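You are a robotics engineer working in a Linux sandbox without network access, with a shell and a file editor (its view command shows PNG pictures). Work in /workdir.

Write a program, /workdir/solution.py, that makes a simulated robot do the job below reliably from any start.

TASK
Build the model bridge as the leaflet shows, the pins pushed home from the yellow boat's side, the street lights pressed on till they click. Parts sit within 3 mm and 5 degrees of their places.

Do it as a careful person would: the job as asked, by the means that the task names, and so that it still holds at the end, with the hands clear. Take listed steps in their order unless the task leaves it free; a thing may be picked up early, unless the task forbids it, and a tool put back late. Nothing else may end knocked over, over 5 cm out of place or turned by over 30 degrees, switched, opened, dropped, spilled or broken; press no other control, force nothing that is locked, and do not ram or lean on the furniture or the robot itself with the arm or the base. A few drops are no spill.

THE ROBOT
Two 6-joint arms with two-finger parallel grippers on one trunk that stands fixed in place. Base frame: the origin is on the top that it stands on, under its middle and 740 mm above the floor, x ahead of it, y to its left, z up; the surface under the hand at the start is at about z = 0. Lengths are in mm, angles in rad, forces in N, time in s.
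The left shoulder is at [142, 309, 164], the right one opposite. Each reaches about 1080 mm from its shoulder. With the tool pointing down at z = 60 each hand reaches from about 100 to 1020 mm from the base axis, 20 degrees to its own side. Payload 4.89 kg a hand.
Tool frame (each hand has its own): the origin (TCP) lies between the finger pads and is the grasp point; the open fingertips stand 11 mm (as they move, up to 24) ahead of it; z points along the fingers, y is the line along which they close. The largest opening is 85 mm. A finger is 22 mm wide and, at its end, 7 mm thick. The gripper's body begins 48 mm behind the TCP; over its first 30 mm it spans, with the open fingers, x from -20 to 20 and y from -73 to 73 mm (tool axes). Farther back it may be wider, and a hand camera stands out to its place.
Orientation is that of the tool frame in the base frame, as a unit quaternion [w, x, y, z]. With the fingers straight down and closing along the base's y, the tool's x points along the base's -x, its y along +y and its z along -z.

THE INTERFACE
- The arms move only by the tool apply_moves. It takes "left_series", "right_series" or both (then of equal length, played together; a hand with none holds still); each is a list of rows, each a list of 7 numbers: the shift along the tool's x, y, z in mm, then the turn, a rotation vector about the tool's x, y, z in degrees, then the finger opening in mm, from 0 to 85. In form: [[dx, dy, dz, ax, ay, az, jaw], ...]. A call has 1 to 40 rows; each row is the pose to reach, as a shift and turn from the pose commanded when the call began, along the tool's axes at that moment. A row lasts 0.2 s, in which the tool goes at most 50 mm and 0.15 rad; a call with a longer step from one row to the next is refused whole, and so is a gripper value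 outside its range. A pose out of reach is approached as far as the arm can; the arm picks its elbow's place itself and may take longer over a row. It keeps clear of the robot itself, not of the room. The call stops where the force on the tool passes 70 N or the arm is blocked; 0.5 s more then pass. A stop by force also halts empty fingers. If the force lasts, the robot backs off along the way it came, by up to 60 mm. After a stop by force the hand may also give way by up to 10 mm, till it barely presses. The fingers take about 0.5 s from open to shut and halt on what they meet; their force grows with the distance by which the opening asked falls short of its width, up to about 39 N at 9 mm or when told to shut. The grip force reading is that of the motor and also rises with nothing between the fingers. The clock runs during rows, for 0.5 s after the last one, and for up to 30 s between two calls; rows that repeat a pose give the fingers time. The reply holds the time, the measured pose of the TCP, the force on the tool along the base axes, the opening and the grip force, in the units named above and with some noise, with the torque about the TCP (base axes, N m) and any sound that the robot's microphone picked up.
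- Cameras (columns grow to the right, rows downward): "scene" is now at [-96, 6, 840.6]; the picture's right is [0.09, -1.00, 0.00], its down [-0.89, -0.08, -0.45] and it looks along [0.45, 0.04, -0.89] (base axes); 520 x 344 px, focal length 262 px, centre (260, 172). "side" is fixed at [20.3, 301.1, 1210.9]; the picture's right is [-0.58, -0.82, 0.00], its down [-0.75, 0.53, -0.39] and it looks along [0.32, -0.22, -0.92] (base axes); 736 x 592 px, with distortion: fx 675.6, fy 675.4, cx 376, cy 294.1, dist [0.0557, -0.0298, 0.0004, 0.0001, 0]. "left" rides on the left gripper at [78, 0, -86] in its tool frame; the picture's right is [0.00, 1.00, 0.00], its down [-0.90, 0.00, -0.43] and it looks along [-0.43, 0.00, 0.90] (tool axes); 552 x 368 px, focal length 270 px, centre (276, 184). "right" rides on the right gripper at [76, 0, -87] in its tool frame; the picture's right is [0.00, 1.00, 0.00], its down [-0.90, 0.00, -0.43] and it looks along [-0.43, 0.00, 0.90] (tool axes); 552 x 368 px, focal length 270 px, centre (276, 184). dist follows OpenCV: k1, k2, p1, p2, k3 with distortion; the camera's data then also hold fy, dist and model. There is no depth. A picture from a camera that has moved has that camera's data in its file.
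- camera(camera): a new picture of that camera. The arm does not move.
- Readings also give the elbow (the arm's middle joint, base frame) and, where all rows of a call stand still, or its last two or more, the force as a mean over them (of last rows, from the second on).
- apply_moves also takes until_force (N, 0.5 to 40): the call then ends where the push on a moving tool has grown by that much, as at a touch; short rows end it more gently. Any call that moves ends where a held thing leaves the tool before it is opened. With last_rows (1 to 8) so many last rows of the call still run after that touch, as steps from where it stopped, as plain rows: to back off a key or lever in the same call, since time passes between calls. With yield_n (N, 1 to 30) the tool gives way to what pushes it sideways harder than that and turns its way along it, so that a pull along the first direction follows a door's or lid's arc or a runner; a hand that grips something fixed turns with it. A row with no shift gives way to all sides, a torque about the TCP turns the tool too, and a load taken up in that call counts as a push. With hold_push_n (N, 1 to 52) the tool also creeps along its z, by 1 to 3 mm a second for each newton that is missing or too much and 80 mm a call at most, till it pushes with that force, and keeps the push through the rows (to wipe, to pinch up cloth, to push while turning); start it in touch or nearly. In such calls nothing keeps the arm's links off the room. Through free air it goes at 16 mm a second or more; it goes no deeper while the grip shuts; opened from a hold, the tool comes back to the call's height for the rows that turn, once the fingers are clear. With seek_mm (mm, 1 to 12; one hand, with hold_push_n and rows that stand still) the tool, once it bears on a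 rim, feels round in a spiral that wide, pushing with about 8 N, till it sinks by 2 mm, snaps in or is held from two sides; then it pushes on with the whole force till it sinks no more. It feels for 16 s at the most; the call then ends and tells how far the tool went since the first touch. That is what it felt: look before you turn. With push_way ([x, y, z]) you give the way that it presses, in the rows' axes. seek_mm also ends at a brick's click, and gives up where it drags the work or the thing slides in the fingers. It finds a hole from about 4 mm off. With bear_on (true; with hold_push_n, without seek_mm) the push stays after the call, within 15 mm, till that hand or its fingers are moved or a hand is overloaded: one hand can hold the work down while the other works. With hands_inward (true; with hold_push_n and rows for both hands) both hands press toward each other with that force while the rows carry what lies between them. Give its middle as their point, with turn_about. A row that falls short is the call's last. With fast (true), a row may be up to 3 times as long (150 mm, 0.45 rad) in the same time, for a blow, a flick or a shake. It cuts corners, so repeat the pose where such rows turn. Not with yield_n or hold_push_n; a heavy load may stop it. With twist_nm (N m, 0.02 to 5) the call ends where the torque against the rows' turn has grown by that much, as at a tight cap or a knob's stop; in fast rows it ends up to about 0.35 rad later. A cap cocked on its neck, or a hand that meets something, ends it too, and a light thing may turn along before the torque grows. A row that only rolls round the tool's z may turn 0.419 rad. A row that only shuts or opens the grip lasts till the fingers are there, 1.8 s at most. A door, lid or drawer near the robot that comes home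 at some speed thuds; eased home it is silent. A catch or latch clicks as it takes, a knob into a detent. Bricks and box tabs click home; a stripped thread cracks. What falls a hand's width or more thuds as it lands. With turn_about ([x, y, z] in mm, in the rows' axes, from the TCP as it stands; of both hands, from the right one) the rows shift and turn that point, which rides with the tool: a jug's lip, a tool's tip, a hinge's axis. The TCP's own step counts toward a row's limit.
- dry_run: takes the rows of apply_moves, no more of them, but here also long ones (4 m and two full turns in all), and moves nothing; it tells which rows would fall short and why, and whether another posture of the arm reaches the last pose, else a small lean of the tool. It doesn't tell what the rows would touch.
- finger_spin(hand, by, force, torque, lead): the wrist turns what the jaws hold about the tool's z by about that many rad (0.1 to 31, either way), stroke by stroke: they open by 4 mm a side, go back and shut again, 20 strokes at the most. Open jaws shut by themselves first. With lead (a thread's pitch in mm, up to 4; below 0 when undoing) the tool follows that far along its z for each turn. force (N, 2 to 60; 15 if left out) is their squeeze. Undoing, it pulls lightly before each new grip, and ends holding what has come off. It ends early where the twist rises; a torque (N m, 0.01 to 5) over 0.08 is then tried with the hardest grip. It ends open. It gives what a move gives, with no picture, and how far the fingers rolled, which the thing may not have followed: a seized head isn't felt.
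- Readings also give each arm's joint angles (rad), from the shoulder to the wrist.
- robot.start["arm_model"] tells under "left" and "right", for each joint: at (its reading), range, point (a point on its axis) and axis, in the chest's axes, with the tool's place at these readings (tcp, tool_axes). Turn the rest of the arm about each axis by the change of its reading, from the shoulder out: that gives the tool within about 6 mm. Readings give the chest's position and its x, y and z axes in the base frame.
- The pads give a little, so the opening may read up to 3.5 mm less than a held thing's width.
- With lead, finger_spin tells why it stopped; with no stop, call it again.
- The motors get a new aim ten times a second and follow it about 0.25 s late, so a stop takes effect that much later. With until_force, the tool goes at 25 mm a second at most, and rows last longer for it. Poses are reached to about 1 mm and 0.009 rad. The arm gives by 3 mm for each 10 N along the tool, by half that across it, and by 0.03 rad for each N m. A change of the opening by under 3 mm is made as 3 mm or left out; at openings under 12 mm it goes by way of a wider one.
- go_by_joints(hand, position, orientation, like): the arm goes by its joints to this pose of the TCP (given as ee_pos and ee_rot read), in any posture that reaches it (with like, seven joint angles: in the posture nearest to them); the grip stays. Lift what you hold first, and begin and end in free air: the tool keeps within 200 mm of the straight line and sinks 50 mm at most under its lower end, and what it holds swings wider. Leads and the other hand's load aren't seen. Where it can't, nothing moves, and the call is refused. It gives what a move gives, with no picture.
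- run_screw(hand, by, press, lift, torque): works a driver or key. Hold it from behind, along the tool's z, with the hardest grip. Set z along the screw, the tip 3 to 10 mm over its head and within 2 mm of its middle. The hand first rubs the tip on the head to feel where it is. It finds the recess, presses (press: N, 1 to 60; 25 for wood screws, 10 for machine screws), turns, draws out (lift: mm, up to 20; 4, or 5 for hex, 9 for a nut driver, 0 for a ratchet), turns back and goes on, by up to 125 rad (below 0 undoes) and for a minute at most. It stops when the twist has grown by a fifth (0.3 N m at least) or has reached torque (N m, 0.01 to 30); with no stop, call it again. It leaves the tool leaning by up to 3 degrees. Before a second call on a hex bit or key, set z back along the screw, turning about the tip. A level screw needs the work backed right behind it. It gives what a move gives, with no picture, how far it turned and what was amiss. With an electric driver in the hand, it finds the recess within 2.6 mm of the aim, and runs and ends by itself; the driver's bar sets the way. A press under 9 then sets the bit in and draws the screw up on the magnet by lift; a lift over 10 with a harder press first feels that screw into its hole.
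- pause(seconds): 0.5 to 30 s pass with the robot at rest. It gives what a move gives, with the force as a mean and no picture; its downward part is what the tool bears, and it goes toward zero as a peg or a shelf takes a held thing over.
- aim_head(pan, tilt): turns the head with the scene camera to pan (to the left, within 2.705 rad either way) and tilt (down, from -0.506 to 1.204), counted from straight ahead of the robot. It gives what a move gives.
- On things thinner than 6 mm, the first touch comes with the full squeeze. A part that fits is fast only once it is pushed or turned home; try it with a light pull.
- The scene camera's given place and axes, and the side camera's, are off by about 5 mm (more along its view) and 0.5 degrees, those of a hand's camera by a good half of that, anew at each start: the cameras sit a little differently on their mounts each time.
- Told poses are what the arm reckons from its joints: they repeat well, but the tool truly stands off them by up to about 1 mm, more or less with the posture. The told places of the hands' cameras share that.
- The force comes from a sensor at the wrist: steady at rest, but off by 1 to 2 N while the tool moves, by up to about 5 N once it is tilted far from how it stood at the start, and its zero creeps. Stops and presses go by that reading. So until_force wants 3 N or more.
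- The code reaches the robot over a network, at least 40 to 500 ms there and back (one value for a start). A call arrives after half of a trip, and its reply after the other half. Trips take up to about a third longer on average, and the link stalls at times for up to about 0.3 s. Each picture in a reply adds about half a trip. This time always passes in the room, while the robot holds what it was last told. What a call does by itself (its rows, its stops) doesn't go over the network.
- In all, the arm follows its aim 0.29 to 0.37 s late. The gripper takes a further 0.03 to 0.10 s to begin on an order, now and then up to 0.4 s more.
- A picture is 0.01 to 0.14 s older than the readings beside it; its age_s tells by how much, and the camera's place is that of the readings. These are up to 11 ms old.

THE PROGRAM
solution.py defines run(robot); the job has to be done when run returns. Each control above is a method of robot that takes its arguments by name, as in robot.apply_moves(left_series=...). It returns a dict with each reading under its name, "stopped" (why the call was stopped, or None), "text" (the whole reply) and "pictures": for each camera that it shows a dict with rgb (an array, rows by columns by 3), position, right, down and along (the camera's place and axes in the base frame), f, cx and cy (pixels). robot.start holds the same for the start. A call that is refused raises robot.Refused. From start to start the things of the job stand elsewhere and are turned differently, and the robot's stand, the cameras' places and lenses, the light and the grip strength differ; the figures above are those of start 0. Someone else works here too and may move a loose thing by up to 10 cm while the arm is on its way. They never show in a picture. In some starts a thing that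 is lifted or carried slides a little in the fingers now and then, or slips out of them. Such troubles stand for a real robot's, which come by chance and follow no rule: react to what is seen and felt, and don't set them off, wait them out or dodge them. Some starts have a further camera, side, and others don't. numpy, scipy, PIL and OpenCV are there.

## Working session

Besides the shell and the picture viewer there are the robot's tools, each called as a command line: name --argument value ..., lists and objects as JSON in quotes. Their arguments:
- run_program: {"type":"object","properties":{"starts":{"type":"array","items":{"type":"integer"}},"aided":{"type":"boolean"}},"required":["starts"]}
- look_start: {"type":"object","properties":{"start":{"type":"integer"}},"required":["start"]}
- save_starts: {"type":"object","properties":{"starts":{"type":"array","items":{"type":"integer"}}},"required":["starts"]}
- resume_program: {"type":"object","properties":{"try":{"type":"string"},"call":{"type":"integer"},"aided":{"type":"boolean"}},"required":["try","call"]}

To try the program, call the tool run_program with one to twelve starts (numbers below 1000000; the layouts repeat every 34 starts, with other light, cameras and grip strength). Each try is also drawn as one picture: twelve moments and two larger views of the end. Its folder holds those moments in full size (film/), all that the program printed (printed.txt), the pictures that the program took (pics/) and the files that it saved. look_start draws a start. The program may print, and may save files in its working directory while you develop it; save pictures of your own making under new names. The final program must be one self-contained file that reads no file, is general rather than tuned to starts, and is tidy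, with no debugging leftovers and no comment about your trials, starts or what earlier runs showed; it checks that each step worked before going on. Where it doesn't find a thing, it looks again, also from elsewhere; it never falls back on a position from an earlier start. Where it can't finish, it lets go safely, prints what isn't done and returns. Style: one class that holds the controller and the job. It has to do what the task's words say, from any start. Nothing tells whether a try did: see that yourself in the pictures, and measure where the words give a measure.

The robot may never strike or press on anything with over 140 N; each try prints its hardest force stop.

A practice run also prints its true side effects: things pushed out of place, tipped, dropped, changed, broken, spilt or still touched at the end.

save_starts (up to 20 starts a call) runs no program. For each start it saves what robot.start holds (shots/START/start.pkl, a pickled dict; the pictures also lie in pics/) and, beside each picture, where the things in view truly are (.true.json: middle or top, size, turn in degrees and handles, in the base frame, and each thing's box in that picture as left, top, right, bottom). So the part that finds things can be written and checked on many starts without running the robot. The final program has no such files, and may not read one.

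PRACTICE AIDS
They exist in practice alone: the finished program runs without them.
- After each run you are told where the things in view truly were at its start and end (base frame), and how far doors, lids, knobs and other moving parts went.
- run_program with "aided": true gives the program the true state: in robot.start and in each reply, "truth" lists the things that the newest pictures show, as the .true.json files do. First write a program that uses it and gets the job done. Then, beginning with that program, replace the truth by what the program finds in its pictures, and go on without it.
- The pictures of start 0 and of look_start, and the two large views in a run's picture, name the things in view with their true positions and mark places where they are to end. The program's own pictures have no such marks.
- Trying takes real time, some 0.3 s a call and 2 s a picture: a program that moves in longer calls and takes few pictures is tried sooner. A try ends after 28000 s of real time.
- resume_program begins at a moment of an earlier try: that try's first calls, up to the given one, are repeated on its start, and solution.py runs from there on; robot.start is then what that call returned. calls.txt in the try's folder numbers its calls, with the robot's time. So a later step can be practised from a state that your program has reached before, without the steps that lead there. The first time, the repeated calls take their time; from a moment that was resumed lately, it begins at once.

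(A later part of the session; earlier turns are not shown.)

```bash
cd /workdir; ls; ls src tools runs; wc -l src/*; cat src/a_geometry.py src/b_shapes.py
```

```text
cal0.pkl
pics
runs
scenery.pkl
shots
solution.py
src
start0
tools
v
runs:
003_start0
004_start0
005_start0
006_start0
007_start0
008_start0
009_start0
009_start14
009_start25
009_start31
010_start1
010_start27

src:
a_geometry.py
b_shapes.py
c_arm.py
d_sight.py
e_find.py
f_job.py

tools:
ba.py
cam.py
exbase.py
fitprint.py
fitself.py
kin.py
mkscenery.py
off.py
off2.py
sheet.py
t_find.py
t_plan.py
truth.py
  174 src/a_geometry.py
  191 src/b_shapes.py
  265 src/c_arm.py
  130 src/d_sight.py
  258 src/e_find.py
  232 src/f_job.py
 1250 total
"""Builds the model bridge of the leaflet with two arms.

The hand cameras are calibrated on the printed base plate. Things are found by their colour and
measured by fitting their edges. Grasps and paths are planned against a model of the scene, parts
are seated by feel, and each one is checked by sight before the next is begun.

Lengths are in mm. Poses are 4 x 4 matrices. The plate's frame lies on the table under its middle,
with x pointing away from the yellow boat and y along the road.
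"""
import itertools
from contextlib import suppress
from functools import lru_cache
from types import SimpleNamespace as Record

import cv2
import numpy as np
from scipy.spatial import ConvexHull
from scipy.spatial.transform import Rotation

X, Y, Z = np.eye(3)


# ---------------------------------------------------------------------------------------- geometry

def pose(x=0.0, y=0.0, z=0.0, rx=0.0, ry=0.0, rz=0.0):
    """A turn about x, y and z (degrees, in this order), followed by a shift."""
    result = np.eye(4)
    if rx or ry or rz:
        result[:3, :3] = Rotation.from_euler("xyz", [rx, ry, rz], degrees=True).as_matrix()
    result[:3, 3] = x, y, z
    return result


def twist(change):
    """The pose for a shift and a rotation vector (rad), given as six numbers."""
    result = pose(*change[:3])
    result[:3, :3] = cv2.Rodrigues(np.asarray(change[3:6], float))[0]
    return result


def inverse(frame):
    result = np.eye(4)
    result[:3, :3] = frame[:3, :3].T
    result[:3, 3] = -frame[:3, 3] @ frame[:3, :3]
    return result


def carry(frame, points):
    return np.asarray(points) @ frame[:3, :3].T + frame[:3, 3]


def unit(vectors):
    return vectors / (np.linalg.norm(vectors, axis=-1, keepdims=True) + 1e-12)


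def turn_of(frame):
    return Rotation.from_matrix(frame[..., :3, :3]).as_rotvec()


def angle_of(frame):
    return np.linalg.norm(turn_of(frame), axis=-1)


def nudged(frame, pivot, change):
    """A pose after a small shift and turn along the outer axes, about one of its own points."""
    centre = carry(frame, pivot)
    return pose(*centre) @ twist(change) @ pose(*-centre) @ frame


def line(start, end, step=35.0):
    """The poses of a straight move, without the first."""
    shift, turn = end[:3, 3] - start[:3, 3], turn_of(inverse(start) @ end)
    count = int(max(np.linalg.norm(shift) / step, np.linalg.norm(turn) / 0.12)) + 1
    return np.array([pose(*shift * share) @ start @ twist([0, 0, 0, *turn * share])
                     for share in np.arange(1, count + 1) / count])


def thinned(points, cell):
    return points[np.sort(np.unique(np.floor(points[:, :3] / cell), axis=0, return_index=True)[1])]


def lattice(xs, ys, step, z=0.0):
    return np.stack(np.broadcast_arrays(np.arange(*xs, step)[:, None], np.arange(*ys, step), float(z)), axis=-1)


def box(xs, ys, zs):
    return np.array(list(itertools.product(xs, ys, zs)), float)


def prism(profile, axis, ends):
    return np.array([np.insert(np.array(corner, float), axis, end) for corner in profile for end in ends])


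def circle(radius, a=0.0, b=0.0, sides=16):
    angles = (np.arange(sides) + 0.5) * 2 * np.pi / sides
    return np.c_[a + radius * np.cos(angles), b + radius * np.sin(angles)]


def turned(axis, *rings):
    """The corners of a turned piece, from rings given as (place along the axis, radius)."""
    return np.vstack([prism(circle(radius * 1.005), axis, [at]) for at, radius in rings])


def bar(start, end, width):
    side = unit(np.subtract(end, start))[::-1] * [width / 2, -width / 2]
    return [start + side, start - side, end - side, end + side]


def stroke(profile, axis, at, facing=1, closed=False):
    """Lines drawn on a face, as (start, end, the face's normal)."""
    points = prism(profile, axis, [at])
    ends = np.roll(points, -1, axis=0) if closed else points[1:]
    return [(a, b, np.eye(3)[axis] * facing) for a, b in zip(points, ends)]


def make_shape(pieces, lines=(), spacing=3.0):
    """A shape made of convex pieces, each (colour, corners), with samples of its edges and skin."""
    planes, edges, skin, colours = [], [], [], []
    chance = np.random.default_rng(0)

    def sample_edge(a, b, normals, widths, sharp):
        count = max(1, round(np.linalg.norm(b - a) / spacing))
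        for share in (np.arange(count) + 0.5) / count:
            edges.append([*(a + share * (b - a)), *unit(b - a), *normals[0], *normals[1], *widths, sharp])

    for colour, corners in pieces:
        hull = ConvexHull(corners)
        planes.append(np.unique(hull.equations.round(5) + 0.0, axis=0))
        for face, triangle in enumerate(hull.simplices):
            a, b, c = corners[triangle]
            count = int(np.linalg.norm(np.cross(b - a, c - a)) / (8 * spacing ** 2) + chance.random())
            skin += [[*point, *hull.equations[face, :3]] for point in chance.dirichlet([1] * 3, count) @ [a, b, c]]
            colours += [colour] * count
            for opposite, other in enumerate(hull.neighbors[face]):
                pair = hull.equations[[face, other]]
                bend = pair[0, :3] @ pair[1, :3]
                if other > face and bend < 0.9999:
                    a, b = corners[np.delete(triangle, opposite)]
                    away = np.linalg.norm(np.cross(corners - a, unit(b - a)), axis=1)
                    widths = [away[abs(corners @ plane[:3] + plane[3]) < 1e-3].max() for plane in pair]
                    sample_edge(a, b, pair[:, :3], widths, bend < 0.8)
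    for a, b, normal in lines:
        sample_edge(a, b, [normal, normal], [20, 20], True)

    corners = np.vstack([piece for _, piece in pieces])
    middle = (corners.min(0) + corners.max(0)) / 2
    shape = Record(pieces=pieces, corners=corners, middle=middle, planes=np.vstack(planes).astype(np.float32),
                   firsts=np.cumsum([0] + [len(group) for group in planes[:-1]]),
                   radius=np.linalg.norm(corners - middle, axis=1).max())
    edges, skin = np.array(edges), np.array(skin)
    across = 0.3 * (edges[:, 6:9] - edges[:, 9:12])
    seam = np.minimum(distance_to(shape, edges[:, :3] + across), distance_to(shape, edges[:, :3] - across)) < -0.05
    outside = distance_to(shape, skin[:, :3] + 0.3 * skin[:, 3:]) > 0
    shape.edges, shape.skin, shape.colours = edges[~seam], skin[outside], np.array(colours)[outside]
    return shape


def distance_to(shape, points):
    """A lower bound of each point's distance from a shape, in the shape's frame; negative inside."""
    heights = shape.planes[:, :3] @ np.asarray(points, np.float32).T + shape.planes[:, 3:]
    return np.min([group.max(0) for group in np.split(heights, shape.firsts[1:])], axis=0)


def blocked_by(shape, eye, points, swell):
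    """Which sight lines from an eye to points pass through a shape that is swollen by some mm."""
    normals, offsets = shape.planes[:, :3], shape.planes[:, 3:] - np.float32(swell)
    near = normals @ np.asarray(eye, np.float32)[:, None] + offsets
    far = normals @ np.asarray(points, np.float32).T + offsets
    crossing = np.abs(near) / np.maximum(np.sign(near) * (near - far), 1e-6)
    enter, leave = np.where(near > 0, crossing, 0), np.where(near > 0, 1, np.minimum(crossing, 1))
    groups = zip(np.split(enter, shape.firsts[1:]), np.split(leave, shape.firsts[1:]))
    return np.any([a.max(0) < b.min(0) for a, b in groups], axis=0)


# ----------------------------------------------------------------------------------------- the kit

PLATE_TOP = 16.0
SIDES = (-1, 1)


def plate_shape():
    top = PLATE_TOP
    bank = np.array([(72.8, 104.7), (0, 113.5), (-72.8, 100.4)])
    meadow = np.array([(36, 217.5), (72.8, 217.5), (72.8, 117.8), (0, 126.6), (-72.8, 113.6), (-72.8, 217.5),
                       (-36, 217.5)])
    hull = [(-56.5, 22.1), (-56.5, 49.1), (-70.2, 35), (-70.2, -30.8), (-56.5, -49), (-56.5, -17.6)]
    cabin = [(-56.5, -17.6), (-46.3, -17.6), (-46.3, 22.1), (-56.5, 22.1)]
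    paths = [bank, -bank, meadow, -meadow, hull, cabin, [bank[0], -bank[2]], [bank[2], (-72.8, 45)],
             [-bank[0], (-72.8, -45)]]
    pieces = [("ground", box((-75, 75), (-219.5, 219.5), (0, top - 0.5))),
              ("print", prism([*bank, *-bank], 2, (top - 0.5, top))),
              ("yellow", prism(hull, 2, (top - 0.5, top))), ("white", prism(cabin, 2, (top - 0.5, top)))]
    for b in SIDES:
        pieces += [("print", prism(b * meadow, 2, (top - 0.5, top))),
                   ("grey", box((-31, 31), (b * 212.7, b * 218), (top, top + 3)))]
        for a in SIDES:
            pieces.append(("grey", box((a * 25.8, a * 32), (b * 125, b * 213), (top, top + 6))))
            pieces += [("", turned(2, (top, 4), (top + high, 4)) + (a * x, b * y, 0))
                       for x, y, high in ((16, 95, 13), (57, 172, 10))]
    shape = make_shape(pieces, [mark for path in paths for mark in stroke(path, 2, top)], spacing=4.0)
    shape.edges = shape.edges[(shape.edges[:, 6:9] == shape.edges[:, 9:12]).all(1)]
    return shape


def pier_shape():
    cheek = np.array([(34.2, 26), (47, 26), (47, 48), (36.4, 48), (34.2, 45.5)])
    pieces = [("grey", box((-47, 47), (-16, 16), (0, 26))), ("", turned(2, (26, 4), (37, 4), (38, 3)))]
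    pieces += [("grey", prism(cheek * (side, 1), 1, (-16, 16))) for side in SIDES]
    return make_shape(pieces, [mark for side in SIDES for mark in stroke(circle(4.7, side * 16), 2, 26, closed=True)])


def deck_shape():
    holes = [mark for side in SIDES for mark in stroke(circle(5, 0, side * 95), 2, 18, closed=True)]
    return make_shape([("black", box((-25, 25), (-111, 111), (0, 18)))], holes)


def truss_shape():
    spans = [((-124, 124), (5, 25)), ((-78, 78), (0, 5)), ((-88, 88), (73, 83))]
    pieces, holes = [], []
    for s in SIDES:
        spans += [((s * 112, s * 124), (0, 5)), ((s * 7.5, s * 60.5), (83, 88)), ((s * 75.5, s * 88), (83, 88))]
        joints = np.array([(118, 22), (80, 76), (40, 22), (0, 76)]) * (s, 1)
        pieces += [("red", prism(bar(a, b, 8), 0, (-4, 4))) for a, b in zip(joints, joints[1:])]
        holes += [mark for y in (-46, 0, 46) for mark in stroke(circle(5, y, 14), 0, s * 4, s, closed=True)]
    return make_shape(pieces + [("red", box((-4, 4), ys, zs)) for ys, zs in spans], holes, spacing=4.0)


def pin_shape():
    return make_shape([("yellow", turned(0, (-20, 9), (0, 9))), ("", turned(0, (0, 4), (70, 4), (73, 2.5)))],
                      spacing=2.0)


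def brace_shape():
    feet = [("white", box(xs, (-7, 7), (0, 5))) for xs in ((-45, -34.5), (-24.8, 24.8), (34.5, 45))]
    return make_shape(feet + [("white", box((-45, 45), (-7, 7), (5, 18)))], spacing=2.5)


def ramp_shape():
    return make_shape([("black", prism([(-50, 0), (50, 0), (50, 3), (-50, 44)], 0, (-25, 25)))])


def light_shape():
    return make_shape([("green", turned(2, (0, 10), (16, 10), (23, 3.2))), ("green", turned(2, (23, 3.2), (69, 3.2))),
                       ("", turned(2, (69, 6.3), (80, 7.5))), ("green", turned(2, (80, 9.3), (88, 1)))], spacing=2.0)


def leaflet_shape():
    return make_shape([("paper", prism([(0, 2), (3, 0), (151, 257), (148, 259)], 1, (-209, 209))),
                       ("paper", box((3, 196), (-209, 209), (0, 2))),
                       ("paper", prism([(60, 2), (196, 2), (120, 200)], 1, (-130, 130)))], spacing=12.0)


def rack_shape():
    blocks = [("", box(xs, (side * 49, side * 71), (0, 28))) for side in SIDES
              for xs in ((-45, -29), (-19, 19), (29, 45))]
    return make_shape(blocks + [("", box((side * 12, side * 36), (-71, 71), (0, 7.5))) for side in SIDES], spacing=5.0)


def cradle_shape():
    lands = [("", box((-28, 28), ys, (9, 15))) for ys in ((-65, -51), (-41, -5), (5, 41), (51, 65))]
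    return make_shape(lands + [("", box((-28, 28), (-65, 65), (0, 9)))])


def flat_pattern(xs, ys, z, step, coloured):
    """Probes on a level area: +1 where it should show a thing's colour and -1 where not."""
    return np.array([[x, y, z, *Z, 1 if coloured(x, y) else -1] for x, y, _ in lattice(xs, ys, step).reshape(-1, 3)])


def fingertip(gap):
    """How far the fingertips stand ahead of the TCP at an opening."""
    return np.sqrt(57.5 ** 2 - (gap / 2 - 5.6) ** 2) - 33.1


@lru_cache(maxsize=None)
def gripper_shape(gap):
    half, tip = gap / 2, fingertip(gap)
    knuckle = np.array([57 + 0.085 * gap, -64 - 0.27 * gap])
    pieces = [("", prism([(-22, -48), (22, -48), (42, -83), (38, -105), (-38, -105), (-42, -83)], 0, (-13, 13))),
              ("", turned(2, (-160, 38), (-100, 38))), ("", box((-58, -30), (-17, 17), (-122, -83)))]
    for side in SIDES:
        flip = np.array([side, 1])
        joint, heel = np.array([half + 7.5, tip - 44.5]), np.array([half + 24, tip - 50])
        pieces += [("pad", box((-11, 11), (side * half, side * (half + 7)), (tip - 37.5, tip))),
                   ("", box((-7.5, 7.5), (side * (half + 7), side * (half + 13.5)), (tip - 38, tip - 6))),
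                   ("", box((-13.5, 13.5), (side * (half + 1.5), side * (half + 15)), (tip - 52, tip - 37.5))),
                   ("", prism(bar(joint * flip, np.array([13.2, -80]) * flip, 12), 0, (-18.5, 18.5))),
                   ("", prism(bar(joint * flip, heel * flip, 13), 0, (-7, 7))),
                   ("", prism(np.vstack([circle(7.5, *end * flip, 8) for end in (heel, knuckle)]), 0, (-11, 11)))]
    return make_shape(pieces, spacing=6.0)



@lru_cache(maxsize=None)
def hand_points(gap):
    """Points all over the gripper and its camera, in the tool's frame."""
    camera = make_shape([("", box((66, 104), (-17, 17), (-120, -80))), ("", box((35, 70), (-12, 12), (-135, -105)))],
                        spacing=6.0)
    shapes = gripper_shape(gap), camera
    tips = np.vstack([corners for colour, corners in shapes[0].pieces if colour == "pad"])
    rest = np.vstack([part[:, :3] for shape in shapes for part in (shape.corners, shape.edges, shape.skin)])
    return np.vstack([tips, thinned(rest[rest[:, 2] > -30], 5), thinned(rest[rest[:, 2] <= -30], 11)])


def make_kind(name, shape, colour, rests=((0, 0, 0),), mark=None, probes=None, **more):
    """A kind of thing. Its rests, each (turn about x, turn about y, height), are the ways it can lie."""
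    if probes is None:
        probes = np.insert(np.random.default_rng(0).permutation(shape.skin[shape.colours == colour])[:240], 6, 1, axis=1)
    focus = (probes[:, :3].min(0) + probes[:, :3].max(0)) / 2
    frames = []
    for rx, ry, height in rests:
        turn = pose(rx=rx, ry=ry)
        frames.append(pose(*-carry(turn, focus)[:2], height - carry(turn, shape.corners)[:, 2].min()) @ turn)
    return Record(**{"name": name, "shape": shape, "colour": colour, "probes": probes, "focus": focus,
                     "mark": mark, "marks": shape.skin[shape.colours == str(mark), :3],
                     "rests": frames, "twins": [pose(), pose(rz=180)], "lookalikes": [0], "way": -Z, **more})


def make_grasps(width, sites, tilts, reaches):
    """Tool poses in a part's frame. The fingers come down on a site, close along its y and reach so far
    below it. Earlier sites and reaches are liked better."""
    grasps = []
    for (rank, site), tilt, (order, reach), flip in itertools.product(sites, tilts, enumerate(reaches), (0, 180)):
        depth = (reach - 11 * abs(np.sin(np.radians(tilt)))) / np.cos(np.radians(tilt))
        frame = site @ pose(ry=180 - tilt) @ pose(z=depth - fingertip(width), rz=flip)
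        grasps.append(Record(frame=frame, width=width, cost=rank + 0.7 * order))
    return grasps


def make_scenery():
    foot = flat_pattern((-21, 190), (-231, 232), 0, 14, lambda x, y: x > 0 and abs(y) < 209)
    grooves = flat_pattern((-24, 25), (-60, 61), 13, 4, lambda x, y: abs((y + 23) % 46 - 23) < 5)
    grooves[:, 6] -= grooves[:, 6].mean()
    return [make_kind("plate", plate_shape(), "print", mark="yellow", lookalikes=(0, 180)),
            make_kind("leaflet", leaflet_shape(), "paper", probes=foot),
            make_kind("cradle", cradle_shape(), "shade", probes=grooves), make_kind("rack", rack_shape(), "")]


def make_kit():
    """The kinds of parts in the leaflet's order, with their places on the plate. A part goes in along its
    way, and meets the others over the last mm of it, its lead."""
    tilts = (0, -15, 15, -30, 30, -45, 45, -55, 55)
    upright = [(0, 0, 0)]
    return [
        make_kind("pier", pier_shape(), "grey", upright, lead=13, places=[pose(0, y, 16) for y in (-95, 95)],
                  grasps=make_grasps(32, [(abs(x) / 15, pose(x, 0, 15)) for x in (0, -14, 14, -28, 28)], tilts, (10, 3))
                  + make_grasps(13, [(4, pose(x, 0, 40, rz=90)) for x in (-40.6, 40.6)], tilts[:5], (11,))),
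        make_kind("deck", deck_shape(), "black", upright, lead=12, places=[pose(0, 0, 42)],
                  grasps=make_grasps(50, [(abs(y) / 15, pose(0, y, 10, rz=90)) for y in (0, -20, 20)], tilts, (7, 3))),
        make_kind("truss", truss_shape(), "red", [(0, 0, 8)], lead=24, places=[pose(x, 0, 37) for x in (29.6, -29.6)],
                  grasps=make_grasps(8, [(abs(y) / 20, pose(0, y, 78, rz=90)) for y in (0, -25, 25)], tilts, (12,))),
        make_kind("pin", pin_shape(), "yellow", [(0, 4.1, 0), (0, 0, 4.1)], lead=73, way=X, twins=[pose()],
                  lookalikes=range(0, 360, 5), places=[pose(-33.6, y, 51) for y in (-46, 0, 46)],
                  grasps=make_grasps(18, [(0, pose(-15))], (20, 30, 40), (7.2,))
                  + make_grasps(18, [(0, pose(-10))], tilts[:5] + (-45, -55), (7.2,))),
        make_kind("brace", brace_shape(), "white", upright, lead=10, places=[pose(0, y, 115) for y in (-68, 0, 68)],
                  grasps=make_grasps(14, [(abs(x) / 12, pose(x, 0, 10)) for x in (0, -8, 8)], tilts, (7, 3))),
        make_kind("ramp", ramp_shape(), "black", upright, lead=46, twins=[pose()],
                  places=[pose(rz=turn) @ pose(0, 162, 16) for turn in (0, 180)],
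                  grasps=make_grasps(50, [(abs(y + 12) / 12, pose(0, y, 19, rz=90)) for y in (-12, -2)], tilts, (9,))),
        make_kind("street light", light_shape(), "green", upright, lead=10,
                  twins=[pose(rz=turn) for turn in range(0, 360, 30)],
                  places=[pose(x, y, 16) for x in (-57, 57) for y in (-172, 172)],
                  grasps=make_grasps(20, [(0, pose(rz=turn) @ pose(3, 0, 11)) for turn in range(0, 360, 30)],
                                     (35, 45, 55), (8.3,)))]
```

```bash
cd /workdir; cat src/c_arm.py src/d_sight.py
```

```text
# ---------------------------------------------------------------------------------------- the arms

HANDS = ("left", "right")
OTHER = {"left": "right", "right": "left"}
MIRROR = {"left": -1, "right": 1}
JOINT_LIMITS = np.radians([(-165, -90, 10, -62, 20, -170), (165, 105, 161, 268, 160, 170)])
TRUNK_BALLS = 18
FOREARM_BALLS = 27
HEAD_POST = np.array([(0, 0, z, 55) for z in (0, 35, 70)] + [(x, 0, 95, 42) for x in (0, -45, -90, -135)]
                     + [(-140, 0, z, 35) for z in range(140, 840, 50)], float)
BALL = turned(2, (-1, 0.2), (-0.6, 0.85), (0, 1.05), (0.6, 0.85), (1, 0.2))


def shoulder(hand):
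    return np.array([60, -420 * MIRROR[hand], 164.0])


def posture(hand, tools):
    """The joint angles for tool poses; a row is NaN where the arm cannot take the pose."""
    sign, forward, across = MIRROR[hand], tools[:, :3, 2], tools[:, :3, 0]
    wrist = tools[:, :3, 3] - 242 * forward - shoulder(hand)
    with np.errstate(invalid="ignore"):
        heading = np.arctan2(wrist[:, 1], wrist[:, 0]) - sign * np.arcsin(134 / np.hypot(wrist[:, 0], wrist[:, 1]))
        outward = np.c_[np.cos(heading), np.sin(heading), np.zeros(len(tools))]
        link = unit(np.cross(forward, np.cross(Z, outward)))
        out, up = np.sum((wrist - 100 * link) * outward, axis=1), wrist[:, 2] - 100 * link[:, 2]
        elbow = np.arccos((out ** 2 + up ** 2 - 425 ** 2 - 392 ** 2) / (2 * 425 * 392))
    lift = np.arctan2(out, up) - np.arctan2(392 * np.sin(elbow), 425 + 392 * np.cos(elbow))
    pitch = np.arctan2(-link[:, 2], np.sum(link * outward, axis=1))
    sway = np.arccos(np.clip(sign * np.sum(forward * np.cross(Z, outward), axis=1), -1, 1))
    roll = sign * np.arctan2(np.sum(np.cross(across, link) * forward, axis=1), -np.sum(link * across, axis=1))
    angles = np.c_[sign * heading, lift, elbow, lift + elbow - pitch, sway, roll]
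    angles[~((angles > JOINT_LIMITS[0]) & (angles < JOINT_LIMITS[1])).all(1)] = np.nan
    return angles


def arm_at(hand, angles):
    """The tool poses for rows of joint angles, and balls (x, y, z, radius) that cover the arm."""
    sign = MIRROR[hand]
    heading, lift, bend, turn, sway, roll = angles.T[:, :, None]
    outward = np.cos(heading) * X + np.sin(sign * heading) * Y
    inward = sign * np.cross(Z, outward)
    base = np.tile(shoulder(hand), (len(angles), 1))
    elbow = base + 425 * (np.sin(lift) * outward + np.cos(lift) * Z)
    cuff = elbow + 392 * (np.sin(lift + bend) * outward + np.cos(lift + bend) * Z)
    link = np.cos(lift + bend - turn) * outward - np.sin(lift + bend - turn) * Z
    wrist = cuff + 134 * inward + 100 * link
    forward = np.cos(sway) * inward + np.sin(sway) * sign * np.cross(inward, link)
    across = -np.cos(roll) * link - np.sin(sign * roll) * np.cross(forward, link)
    tools = np.tile(np.eye(4), (len(angles), 1, 1))
    tools[:, :3] = np.stack([across, np.cross(forward, across), forward, wrist + 242 * forward], axis=2)
    limbs = [(base - 164 * Z, base + 20 * Z, 6, 60), (base + 50 * inward, base + 150 * inward, 3, 60),
             (base + 138 * inward, elbow + 138 * inward, 9, 52), (elbow + 7 * inward, cuff + 7 * inward, 9, 40),
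             (cuff - 13 * inward, cuff + 127 * inward, 5, 40), (wrist - 120 * link, wrist, 4, 40),
             (wrist - 20 * forward, wrist + 90 * forward, 4, 40)]
    return tools, np.concatenate([np.insert(np.linspace(a, b, count, axis=1), 3, radius, axis=2)
                                  for a, b, count, radius in limbs], axis=1)


def gap_between(first, second):
    """The least distance between two sets of balls, for each row of them."""
    a, b = first[..., :3], second[..., :3].swapaxes(-1, -2)
    squares = np.sum(a ** 2, axis=-1, keepdims=True) - 2 * a @ b + np.sum(b ** 2, axis=-2, keepdims=True)
    return (np.sqrt(np.abs(squares)) - first[..., 3:] - second[..., None, :, 3]).min(axis=(-1, -2))


def swing(hand, start, end):
    """The poses of a move by the joints that keeps to an even slope, or None."""
    first, last = posture(hand, np.array([start, end]))
    if np.isnan(first + last).any():
        return None
    tools = arm_at(hand, np.linspace(first, last, 400))[0]
    tools[:, 2, 3] = np.linspace(start[2, 3], end[2, 3], 400)
    steps = np.linalg.inv(tools[:-1]) @ tools[1:]
    rows = np.cumsum(np.maximum(np.linalg.norm(steps[:, :3, 3], axis=1) / 35, angle_of(steps) / 0.11))
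    count = int(rows[-1]) + 1
    return tools[1:][np.searchsorted(rows, rows[-1] * (np.arange(1, count + 1) / count))]


def overhead(hand, x, y, z, turn):
    """A pose with the fingers down, given for the left hand and mirrored for the right."""
    return pose(x, -MIRROR[hand] * y, z, ry=180, rz=-MIRROR[hand] * turn)


SIDEWAYS = 1080.0
HOVER = 45.0
LIFT = 40.0
PARKED = (-240, 685, 470, 130)
SURVEY = [(300, 640, 300, -70), (520, 450, 320, 0), (360, 400, 300, -130), (480, 150, 320, 0), (330, 170, 240, -90),
          (250, 0, 240, 0), (330, -100, 240, 90), (170, 150, 300, 40)]


class BridgeBuilder:
    """Holds the controller and the job. A step that does not work out raises RuntimeError."""

    def __init__(self, robot):
        self.robot = robot
        self.reading = robot.start
        self.aim = {hand: self.tool(hand) for hand in HANDS}
        self.jaw = {hand: 85.0 for hand in HANDS}
        self.idle = {hand: self.balls(hand) for hand in HANDS}
        self.mounts = {hand: [] for hand in HANDS}
        self.mount_error = {hand: np.eye(4) for hand in HANDS}
        self.wood = {}
        self.table = None
        self.chance = np.random.default_rng(0)
        self.kit = make_kit()
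        self.plate, self.leaflet, self.cradle, self.rack = scenery = [*map(self.new_thing, make_scenery())]
        self.parts = [self.new_thing(kind) for kind in self.kit for _ in kind.places]
        self.things = scenery + self.parts

    @staticmethod
    def new_thing(kind):
        return Record(kind=kind, shape=kind.shape, pose=None, hand=None, grasp=None, place=None, failed=[])

    def known(self, apart_from=()):
        return [thing for thing in self.things
                if thing.pose is not None and not any(thing is other for other in apart_from)]

    def held(self, hand):
        return next((part for part in self.parts if part.hand == hand), None)

    # -------------------------------------------------------------------------- readings and moves

    def tool(self, hand):
        result = pose(*self.reading[hand + "_ee_pos"])
        result[:3, :3] = Rotation.from_quat(np.roll(self.reading[hand + "_ee_rot"], -1)).as_matrix()
        return result

    def gap(self, hand):
        return float(np.clip(self.reading[hand + "_finger_gap"], 0, 85))

    def force(self, hand):
        return np.array(self.reading[hand + "_wrist_force"])

    def balls(self, hand):
        return arm_at(hand, np.delete(self.reading[hand + "_joint angles"], 2)[None])[1][0]

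    def send(self, hand, poses, **options):
        """Plays poses as rows and tells whether they ran to the end."""
        for first in range(0, len(poses), 24):
            steps = inverse(self.aim[hand]) @ np.array(poses[first:first + 24])
            rows = np.c_[steps[:, :3, 3], np.degrees(turn_of(steps)), np.full(len(steps), self.jaw[hand])]
            start, before = self.aim[hand], self.tool(hand)
            self.reading = self.robot.apply_moves(**{hand + "_series": rows.tolist()}, **options)
            went = self.tool(hand)[:3, 3] - before[:3, 3]
            self.aim[hand] = start @ twist([*steps[-1, :3, 3], *turn_of(steps[-1])])
            if "hold_push_n" in options:
                self.aim[hand] = pose(*went) @ start
            elif self.reading["stopped"] and "until_force" in options:
                way = unit(self.aim[hand][:3, 3] - start[:3, 3])
                self.aim[hand] = pose(*way * (went @ way)) @ start
                return False
            elif self.reading["stopped"] or "out of reach" in self.reading["text"]:
                self.aim[hand] = self.tool(hand)
                raise RuntimeError(f"the {hand} arm did not get where it was sent")
        return True

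    def slide(self, hand, goal, step=35.0, rest=0, **options):
        """Moves straight to a pose, allowing for how far the tool now stands off its aim."""
        poses = line(self.aim[hand], goal @ inverse(self.tool(hand)) @ self.aim[hand], step)
        return self.send(hand, [*poses] + [poses[-1]] * rest, **options)

    def shift(self, hand, by, step=35.0, rest=0, **options):
        return self.slide(hand, pose(*by) @ self.tool(hand), step, rest, **options)

    def settle(self, hand, goal):
        for _ in range(3):
            self.slide(hand, goal, step=10.0, rest=1)
            error = inverse(goal) @ self.tool(hand)
            if np.linalg.norm(error[:3, 3]) < 0.4 and angle_of(error) < 0.005:
                break

    def set_jaw(self, hand, opening):
        self.jaw[hand] = float(min(opening, 85))
        self.send(hand, [self.aim[hand]] * 3)

    def room(self, hand, tools, gap, load=None, apart_from=()):
        """How much room, up to 30 mm, the arm, the hand and its load have at each of these tool poses."""
        angles = posture(hand, tools)
        if np.isnan(angles).any():
            return np.full(len(tools), -np.inf)
        balls = arm_at(hand, angles)[1].astype(np.float32)
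        points = hand_points(round(gap))
        if load is not None:
            corners = thinned(np.vstack([load.shape.corners, load.shape.edges[:, :3]]), 6)
            points, apart_from = np.vstack([points, carry(inverse(load.grasp), corners)]), [*apart_from, load]
        points = np.insert(points @ tools[:, :3, :3].swapaxes(1, 2) + tools[:, None, :3, 3], 3, 0, axis=2)
        probes = np.concatenate([points.astype(np.float32), balls[:, TRUNK_BALLS:]], axis=1)
        few = probes[:, :points.shape[1]:4]
        others = np.vstack([HEAD_POST, self.idle[OTHER[hand]]]).astype(np.float32)
        wall = self.table[0][1] if self.table else np.inf
        result = np.min([gap_between(few, balls[:, :FOREARM_BALLS]), gap_between(few, others),
                         gap_between(balls[:, FOREARM_BALLS:], balls[:, :TRUNK_BALLS]),
                         gap_between(balls, others), wall - (probes[..., 0] + probes[..., 3]).max(1),
                         SIDEWAYS - (abs(probes[..., 1]) + probes[..., 3]).max(1)], axis=0) - 25
        result = np.minimum(np.minimum(result, 30), 5 * (probes[..., 2] - probes[..., 3]).min(1) - 5)
        for thing in self.known(apart_from):
            local = carry(inverse(thing.pose).astype(np.float32), probes[..., :3])
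            outside = np.abs(local - thing.shape.middle) - np.ptp(thing.shape.corners, axis=0) / 2
            near = (outside < probes[..., 3:] + 30).all(2)
            if near.any():
                np.minimum.at(result, np.nonzero(near)[0], distance_to(thing.shape, local[near]) - probes[near][:, 3])
        return result

    def route(self, hand, goal, opening):
        """The lowest clear way to a pose, in two legs: up, and then across and down with a new opening."""
        load = self.held(hand)
        start, gaps = self.aim[hand], (self.gap(hand), opening or self.gap(hand))

        def room(tools, gap=max(gaps)):
            return -np.inf if tools is None else self.room(hand, np.array(tools), gap, load).min()

        def rise(end, gap, height):
            least = min(room([end], gap) - 2, 8)
            outward = unit((end[:3, 3] - shoulder(hand)) * (1, 1, 0))
            for away in (0 * Z, -60 * end[:3, 2], 80 * outward + 30 * Z, -150 * end[:3, 2]):
                backed = pose(*away) @ end
                tools = [end, *line(end, backed), *line(backed, pose(z=max(0, height - backed[2, 3])) @ backed)]
                if room(tools, gap) > least:
                    return tools

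        if np.linalg.norm((goal - start)[:2, 3]) < 25 and room(line(start, goal)) > min(room([start, goal]) - 2, 8):
            return [start], [*line(start, goal)]
        for height in np.arange(max(min(start[2, 3], goal[2, 3]), 60 if load else 160), 480, 25):
            up, down = rise(start, gaps[0], height), rise(goal, gaps[1], height)
            if up is None or down is None:
                continue
            across = swing(hand, up[-1], down[-1])
            if room(across) > 18:
                return up, [*across, *down[::-1]]
        trees = [[start]], [[goal]]
        for attempt in range(600):
            tree, other = trees[attempt % 2], trees[1 - attempt % 2]
            branch, meeting = (side[-1 - int(self.chance.exponential(4)) % len(side)] for side in (tree, other))
            change = self.chance.normal((0, 0, 0.2 * (380 - branch[-1][2, 3]), 0, 0, 0), (55, 55, 40, 0.15, 0.15, 0.3))
            leg = swing(hand, branch[-1], nudged(branch[-1], 0 * Z, change))
            if room(leg) > min(room(branch[-1:]) - 0.5, 14):
                tree.append([*branch, *leg])
                link = swing(hand, leg[-1], meeting[-1])
                if room(link) > 14:
                    return [start], [*tree[-1], *link, *meeting[::-1]][::-1 if attempt % 2 else 1]
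        raise RuntimeError(f"there is no clear way for the {hand} arm")

    def travel(self, hand, goal, above=0.0, opening=None):
        """Goes to a pose through free air, or only as far as the way stays above a height."""
        self.aim[hand][:3, 3] = self.tool(hand)[:3, 3]
        up, onward = self.route(hand, goal, opening)
        while len(onward) > 1 and onward[-1][2, 3] < above:
            onward.pop()
        if opening and opening != self.jaw[hand]:
            self.send(hand, up)
            up, self.jaw[hand] = [], float(min(opening, 85))
        self.send(hand, up + onward + onward[-1:] * 2)

    def park(self, hand):
        goal = overhead(hand, *PARKED)
        if np.linalg.norm((goal - self.tool(hand))[:3, 3]) > 15:
            self.travel(hand, goal)
            self.idle[hand] = self.balls(hand)

    def use(self, hand):
        self.park(OTHER[hand])

    # ------------------------------------------------------------------------------------- sight

    def look(self, hand):
        picture = self.robot.camera(camera=hand)["pictures"][hand]
        told = pose(*picture["position"])
        axes = np.transpose([picture[axis] for axis in ("right", "down", "along")])
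        told[:3, :3] = Rotation.from_matrix(axes).as_matrix()
        self.mounts[hand].append(inverse(self.tool(hand)) @ told)
        return Record(hand=hand, image=picture["rgb"].astype(np.float32), colours=None, f=picture["f"],
                      centre=np.array([picture["cx"], picture["cy"]]) - 0.5, told=told,
                      tool=told @ inverse(np.mean(self.mounts[hand], axis=0)), gap=self.gap(hand),
                      balls=np.vstack([HEAD_POST, self.idle[OTHER[hand]], self.balls(hand)[:FOREARM_BALLS]]))

    def eye(self, view):
        """Where the camera of a view truly stood."""
        return view.told @ self.mount_error[view.hand]

    @staticmethod
    def pixels(view, points):
        """Columns and rows of points that are given in the camera's frame."""
        return view.f * points[..., :2] / np.maximum(points[..., 2:], 1.0) + view.centre

    def in_sight(self, view, points, apart_from=()):
        """Which points lie in the picture and are not hidden by the robot or by a known thing."""
        eye = self.eye(view)
        spots = self.pixels(view, carry(inverse(eye), points))
        seen = ((spots > 3) & (spots < np.array(view.image.shape[1::-1]) - 4)).all(1)
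        origin = eye[:3, 3]
        lengths = np.linalg.norm(points - origin, axis=1)
        rays = (points - origin) / lengths[:, None]

        def passes(centre, radius):
            along = rays @ (centre - origin)
            nearest = np.clip(along, 0, lengths)
            return seen & (np.sum((centre - origin) ** 2) - 2 * nearest * along + nearest ** 2 < radius ** 2)

        for ball in view.balls:
            seen &= ~passes(ball[:3], ball[3] + 4)
        solids = [(gripper_shape(round(view.gap)), view.tool)]
        solids += [(thing.shape, self.pose_in(view, thing)) for thing in self.known(apart_from)]
        for shape, frame in solids:
            near = np.flatnonzero(passes(carry(frame, shape.middle), shape.radius + 2))
            if len(near):
                back = inverse(frame)
                seen[near[blocked_by(shape, carry(back, origin), carry(back, points[near] - 4 * rays[near]), 1.0)]] = False
        return seen

    @staticmethod
    def pose_in(view, thing):
        return view.tool @ inverse(thing.grasp) if thing.hand == view.hand else thing.pose

    def outline(self, view, thing, frame):
        """The samples of a thing's edges that a view should show if the thing had this pose."""
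        shape, edges = thing.shape, thing.shape.edges
        eye = carry(inverse(frame), self.eye(view)[:3, 3])
        rays = eye - edges[:, :3]
        scale = view.f / np.sum(rays ** 2, axis=1)
        first = np.sum(rays * edges[:, 6:9], axis=1) * edges[:, 12] * scale
        second = np.sum(rays * edges[:, 9:12], axis=1) * edges[:, 13] * scale
        edges = edges[(first * second < 0) | ((np.minimum(first, second) > 3.5) & (edges[:, 14] > 0))]
        edges = edges[~blocked_by(shape, eye, edges[:, :3], -0.15)]
        return np.insert(edges[self.in_sight(view, carry(frame, edges[:, :3]), [thing]), :6], 6, thing is self.plate, 1)

    def find_edges(self, view, samples, frame, window):
        """Searches across each edge sample (posed in the camera's frame) for the picture's edge.
        For samples of the plate's print, mere light and shade on wood do not count."""
        points = carry(frame, samples[:, :3])
        spots = self.pixels(view, points)
        along = unit(self.pixels(view, points + samples[:, 3:6] @ frame[:3, :3].T * 0.1) - spots)
        across = along[:, ::-1] * (-1, 1)
        steps = np.arange(-2 * window - 3, 2 * window + 4) / 2
        grid = spots[:, None] + steps[:, None] * across[:, None]
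        profile = sum(cv2.remap(view.image, (grid + shift * along[:, None]).astype(np.float32), None, cv2.INTER_CUBIC,
                                borderMode=cv2.BORDER_REPLICATE) for shift in (-1.2, 0, 1.2)) / 3
        wood = unit(self.wood[view.hand])
        profile -= samples[:, None, 6:] * (profile @ wood)[..., None] * wood
        slope = np.linalg.norm(profile[:, 4:] + profile[:, 3:-1] - profile[:, 1:-3] - profile[:, :-4], axis=2) / 3
        before, here, after, steps = slope[:, :-2], slope[:, 1:-1], slope[:, 2:], steps[3:-3]
        merit = np.where((here >= before) & (here > after) & (here > 3), here * np.exp(-1.5 * (steps / window) ** 2), 0)
        best = np.arange(len(merit)), merit.argmax(1)
        bend = np.minimum(before[best] - 2 * here[best] + after[best], -1e-6)
        offset = steps[best[1]] + np.clip(0.25 * (before[best] - after[best]) / bend, -0.25, 0.25)
        weight = np.where(merit[best] > 0, np.minimum(here[best] / 12, 1) ** 2, 0)
        return Record(spots=spots + offset[:, None] * across, across=across, offset=offset, weight=weight)

    def fit(self, sights, poses_for, spreads, windows):
        """Finds the small changes that lay the edge samples of sights, each (view, samples), onto the
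        pictures' edges. poses_for(changes) gives each sight's pose in its camera's frame."""
        spreads = np.asarray(spreads, float)
        state = np.zeros(len(spreads))
        used = [index for index, (_, samples) in enumerate(sights) if len(samples) > 3]
        for window in windows:
            frames = poses_for(state * spreads)
            found = {index: self.find_edges(*sights[index], frames[index], window) for index in used}
            for tolerance in (window / 2, window / 3, window / 4):
                frames = np.array(poses_for(state * spreads))
                rates = np.array([poses_for((state + 1e-3 * step) * spreads) for step in np.eye(len(state))])
                rates = (rates - frames)[:, :, :3].reshape(len(state), -1, 12) / 1e-3
                normal, pull = np.eye(len(state)), state.copy()
                for index, edge in found.items():
                    view, samples = sights[index]
                    points = carry(frames[index], samples[:, :3])
                    miss = np.sum((self.pixels(view, points) - edge.spots) * edge.across, axis=1)
                    gain = np.c_[edge.across, -np.sum(edge.across * points[:, :2], axis=1) / points[:, 2]]
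                    gain *= view.f / points[:, 2:]
                    terms = gain[:, :, None] * np.c_[samples[:, :3], np.ones(len(samples))][:, None]
                    slopes = terms.reshape(-1, 12) @ rates[:, index].T
                    weight = edge.weight / (1 + (miss / tolerance) ** 2) ** 2
                    normal += slopes.T @ (slopes * weight[:, None])
                    pull += slopes.T @ (weight * miss)
                state -= np.linalg.solve(normal, pull)
        return state * spreads

    def calibrate(self, views):
        """Fits the mounting errors of both hand cameras together with the plate's pose."""
        plate = self.plate
        for windows in ((10, 8, 6, 4, 3), (3, 2, 2)):
            def poses_for(change):
                mounts = {hand: twist(change[3 + 6 * index:]) for index, hand in enumerate(HANDS)}
                frame = plate.pose @ twist([*change[:2], 0, 0, 0, change[2]])
                return [inverse(pose(*slack) @ self.eye(view) @ mounts[view.hand]) @ frame
                        for view, slack in zip(views, change[15:].reshape(-1, 3))]

            sights = [(view, self.outline(view, plate, plate.pose)) for view in views]
            spreads = [10, 10, 0.05] + [3, 3, 4, 0.006, 0.006, 0.006] * 2 + [0.4] * 3 * len(views)
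            change = self.fit(sights, poses_for, spreads, windows)
            plate.pose = plate.pose @ twist([*change[:2], 0, 0, 0, change[2]])
            for index, hand in enumerate(HANDS):
                self.mount_error[hand] = self.mount_error[hand] @ twist(change[3 + 6 * index:])
```

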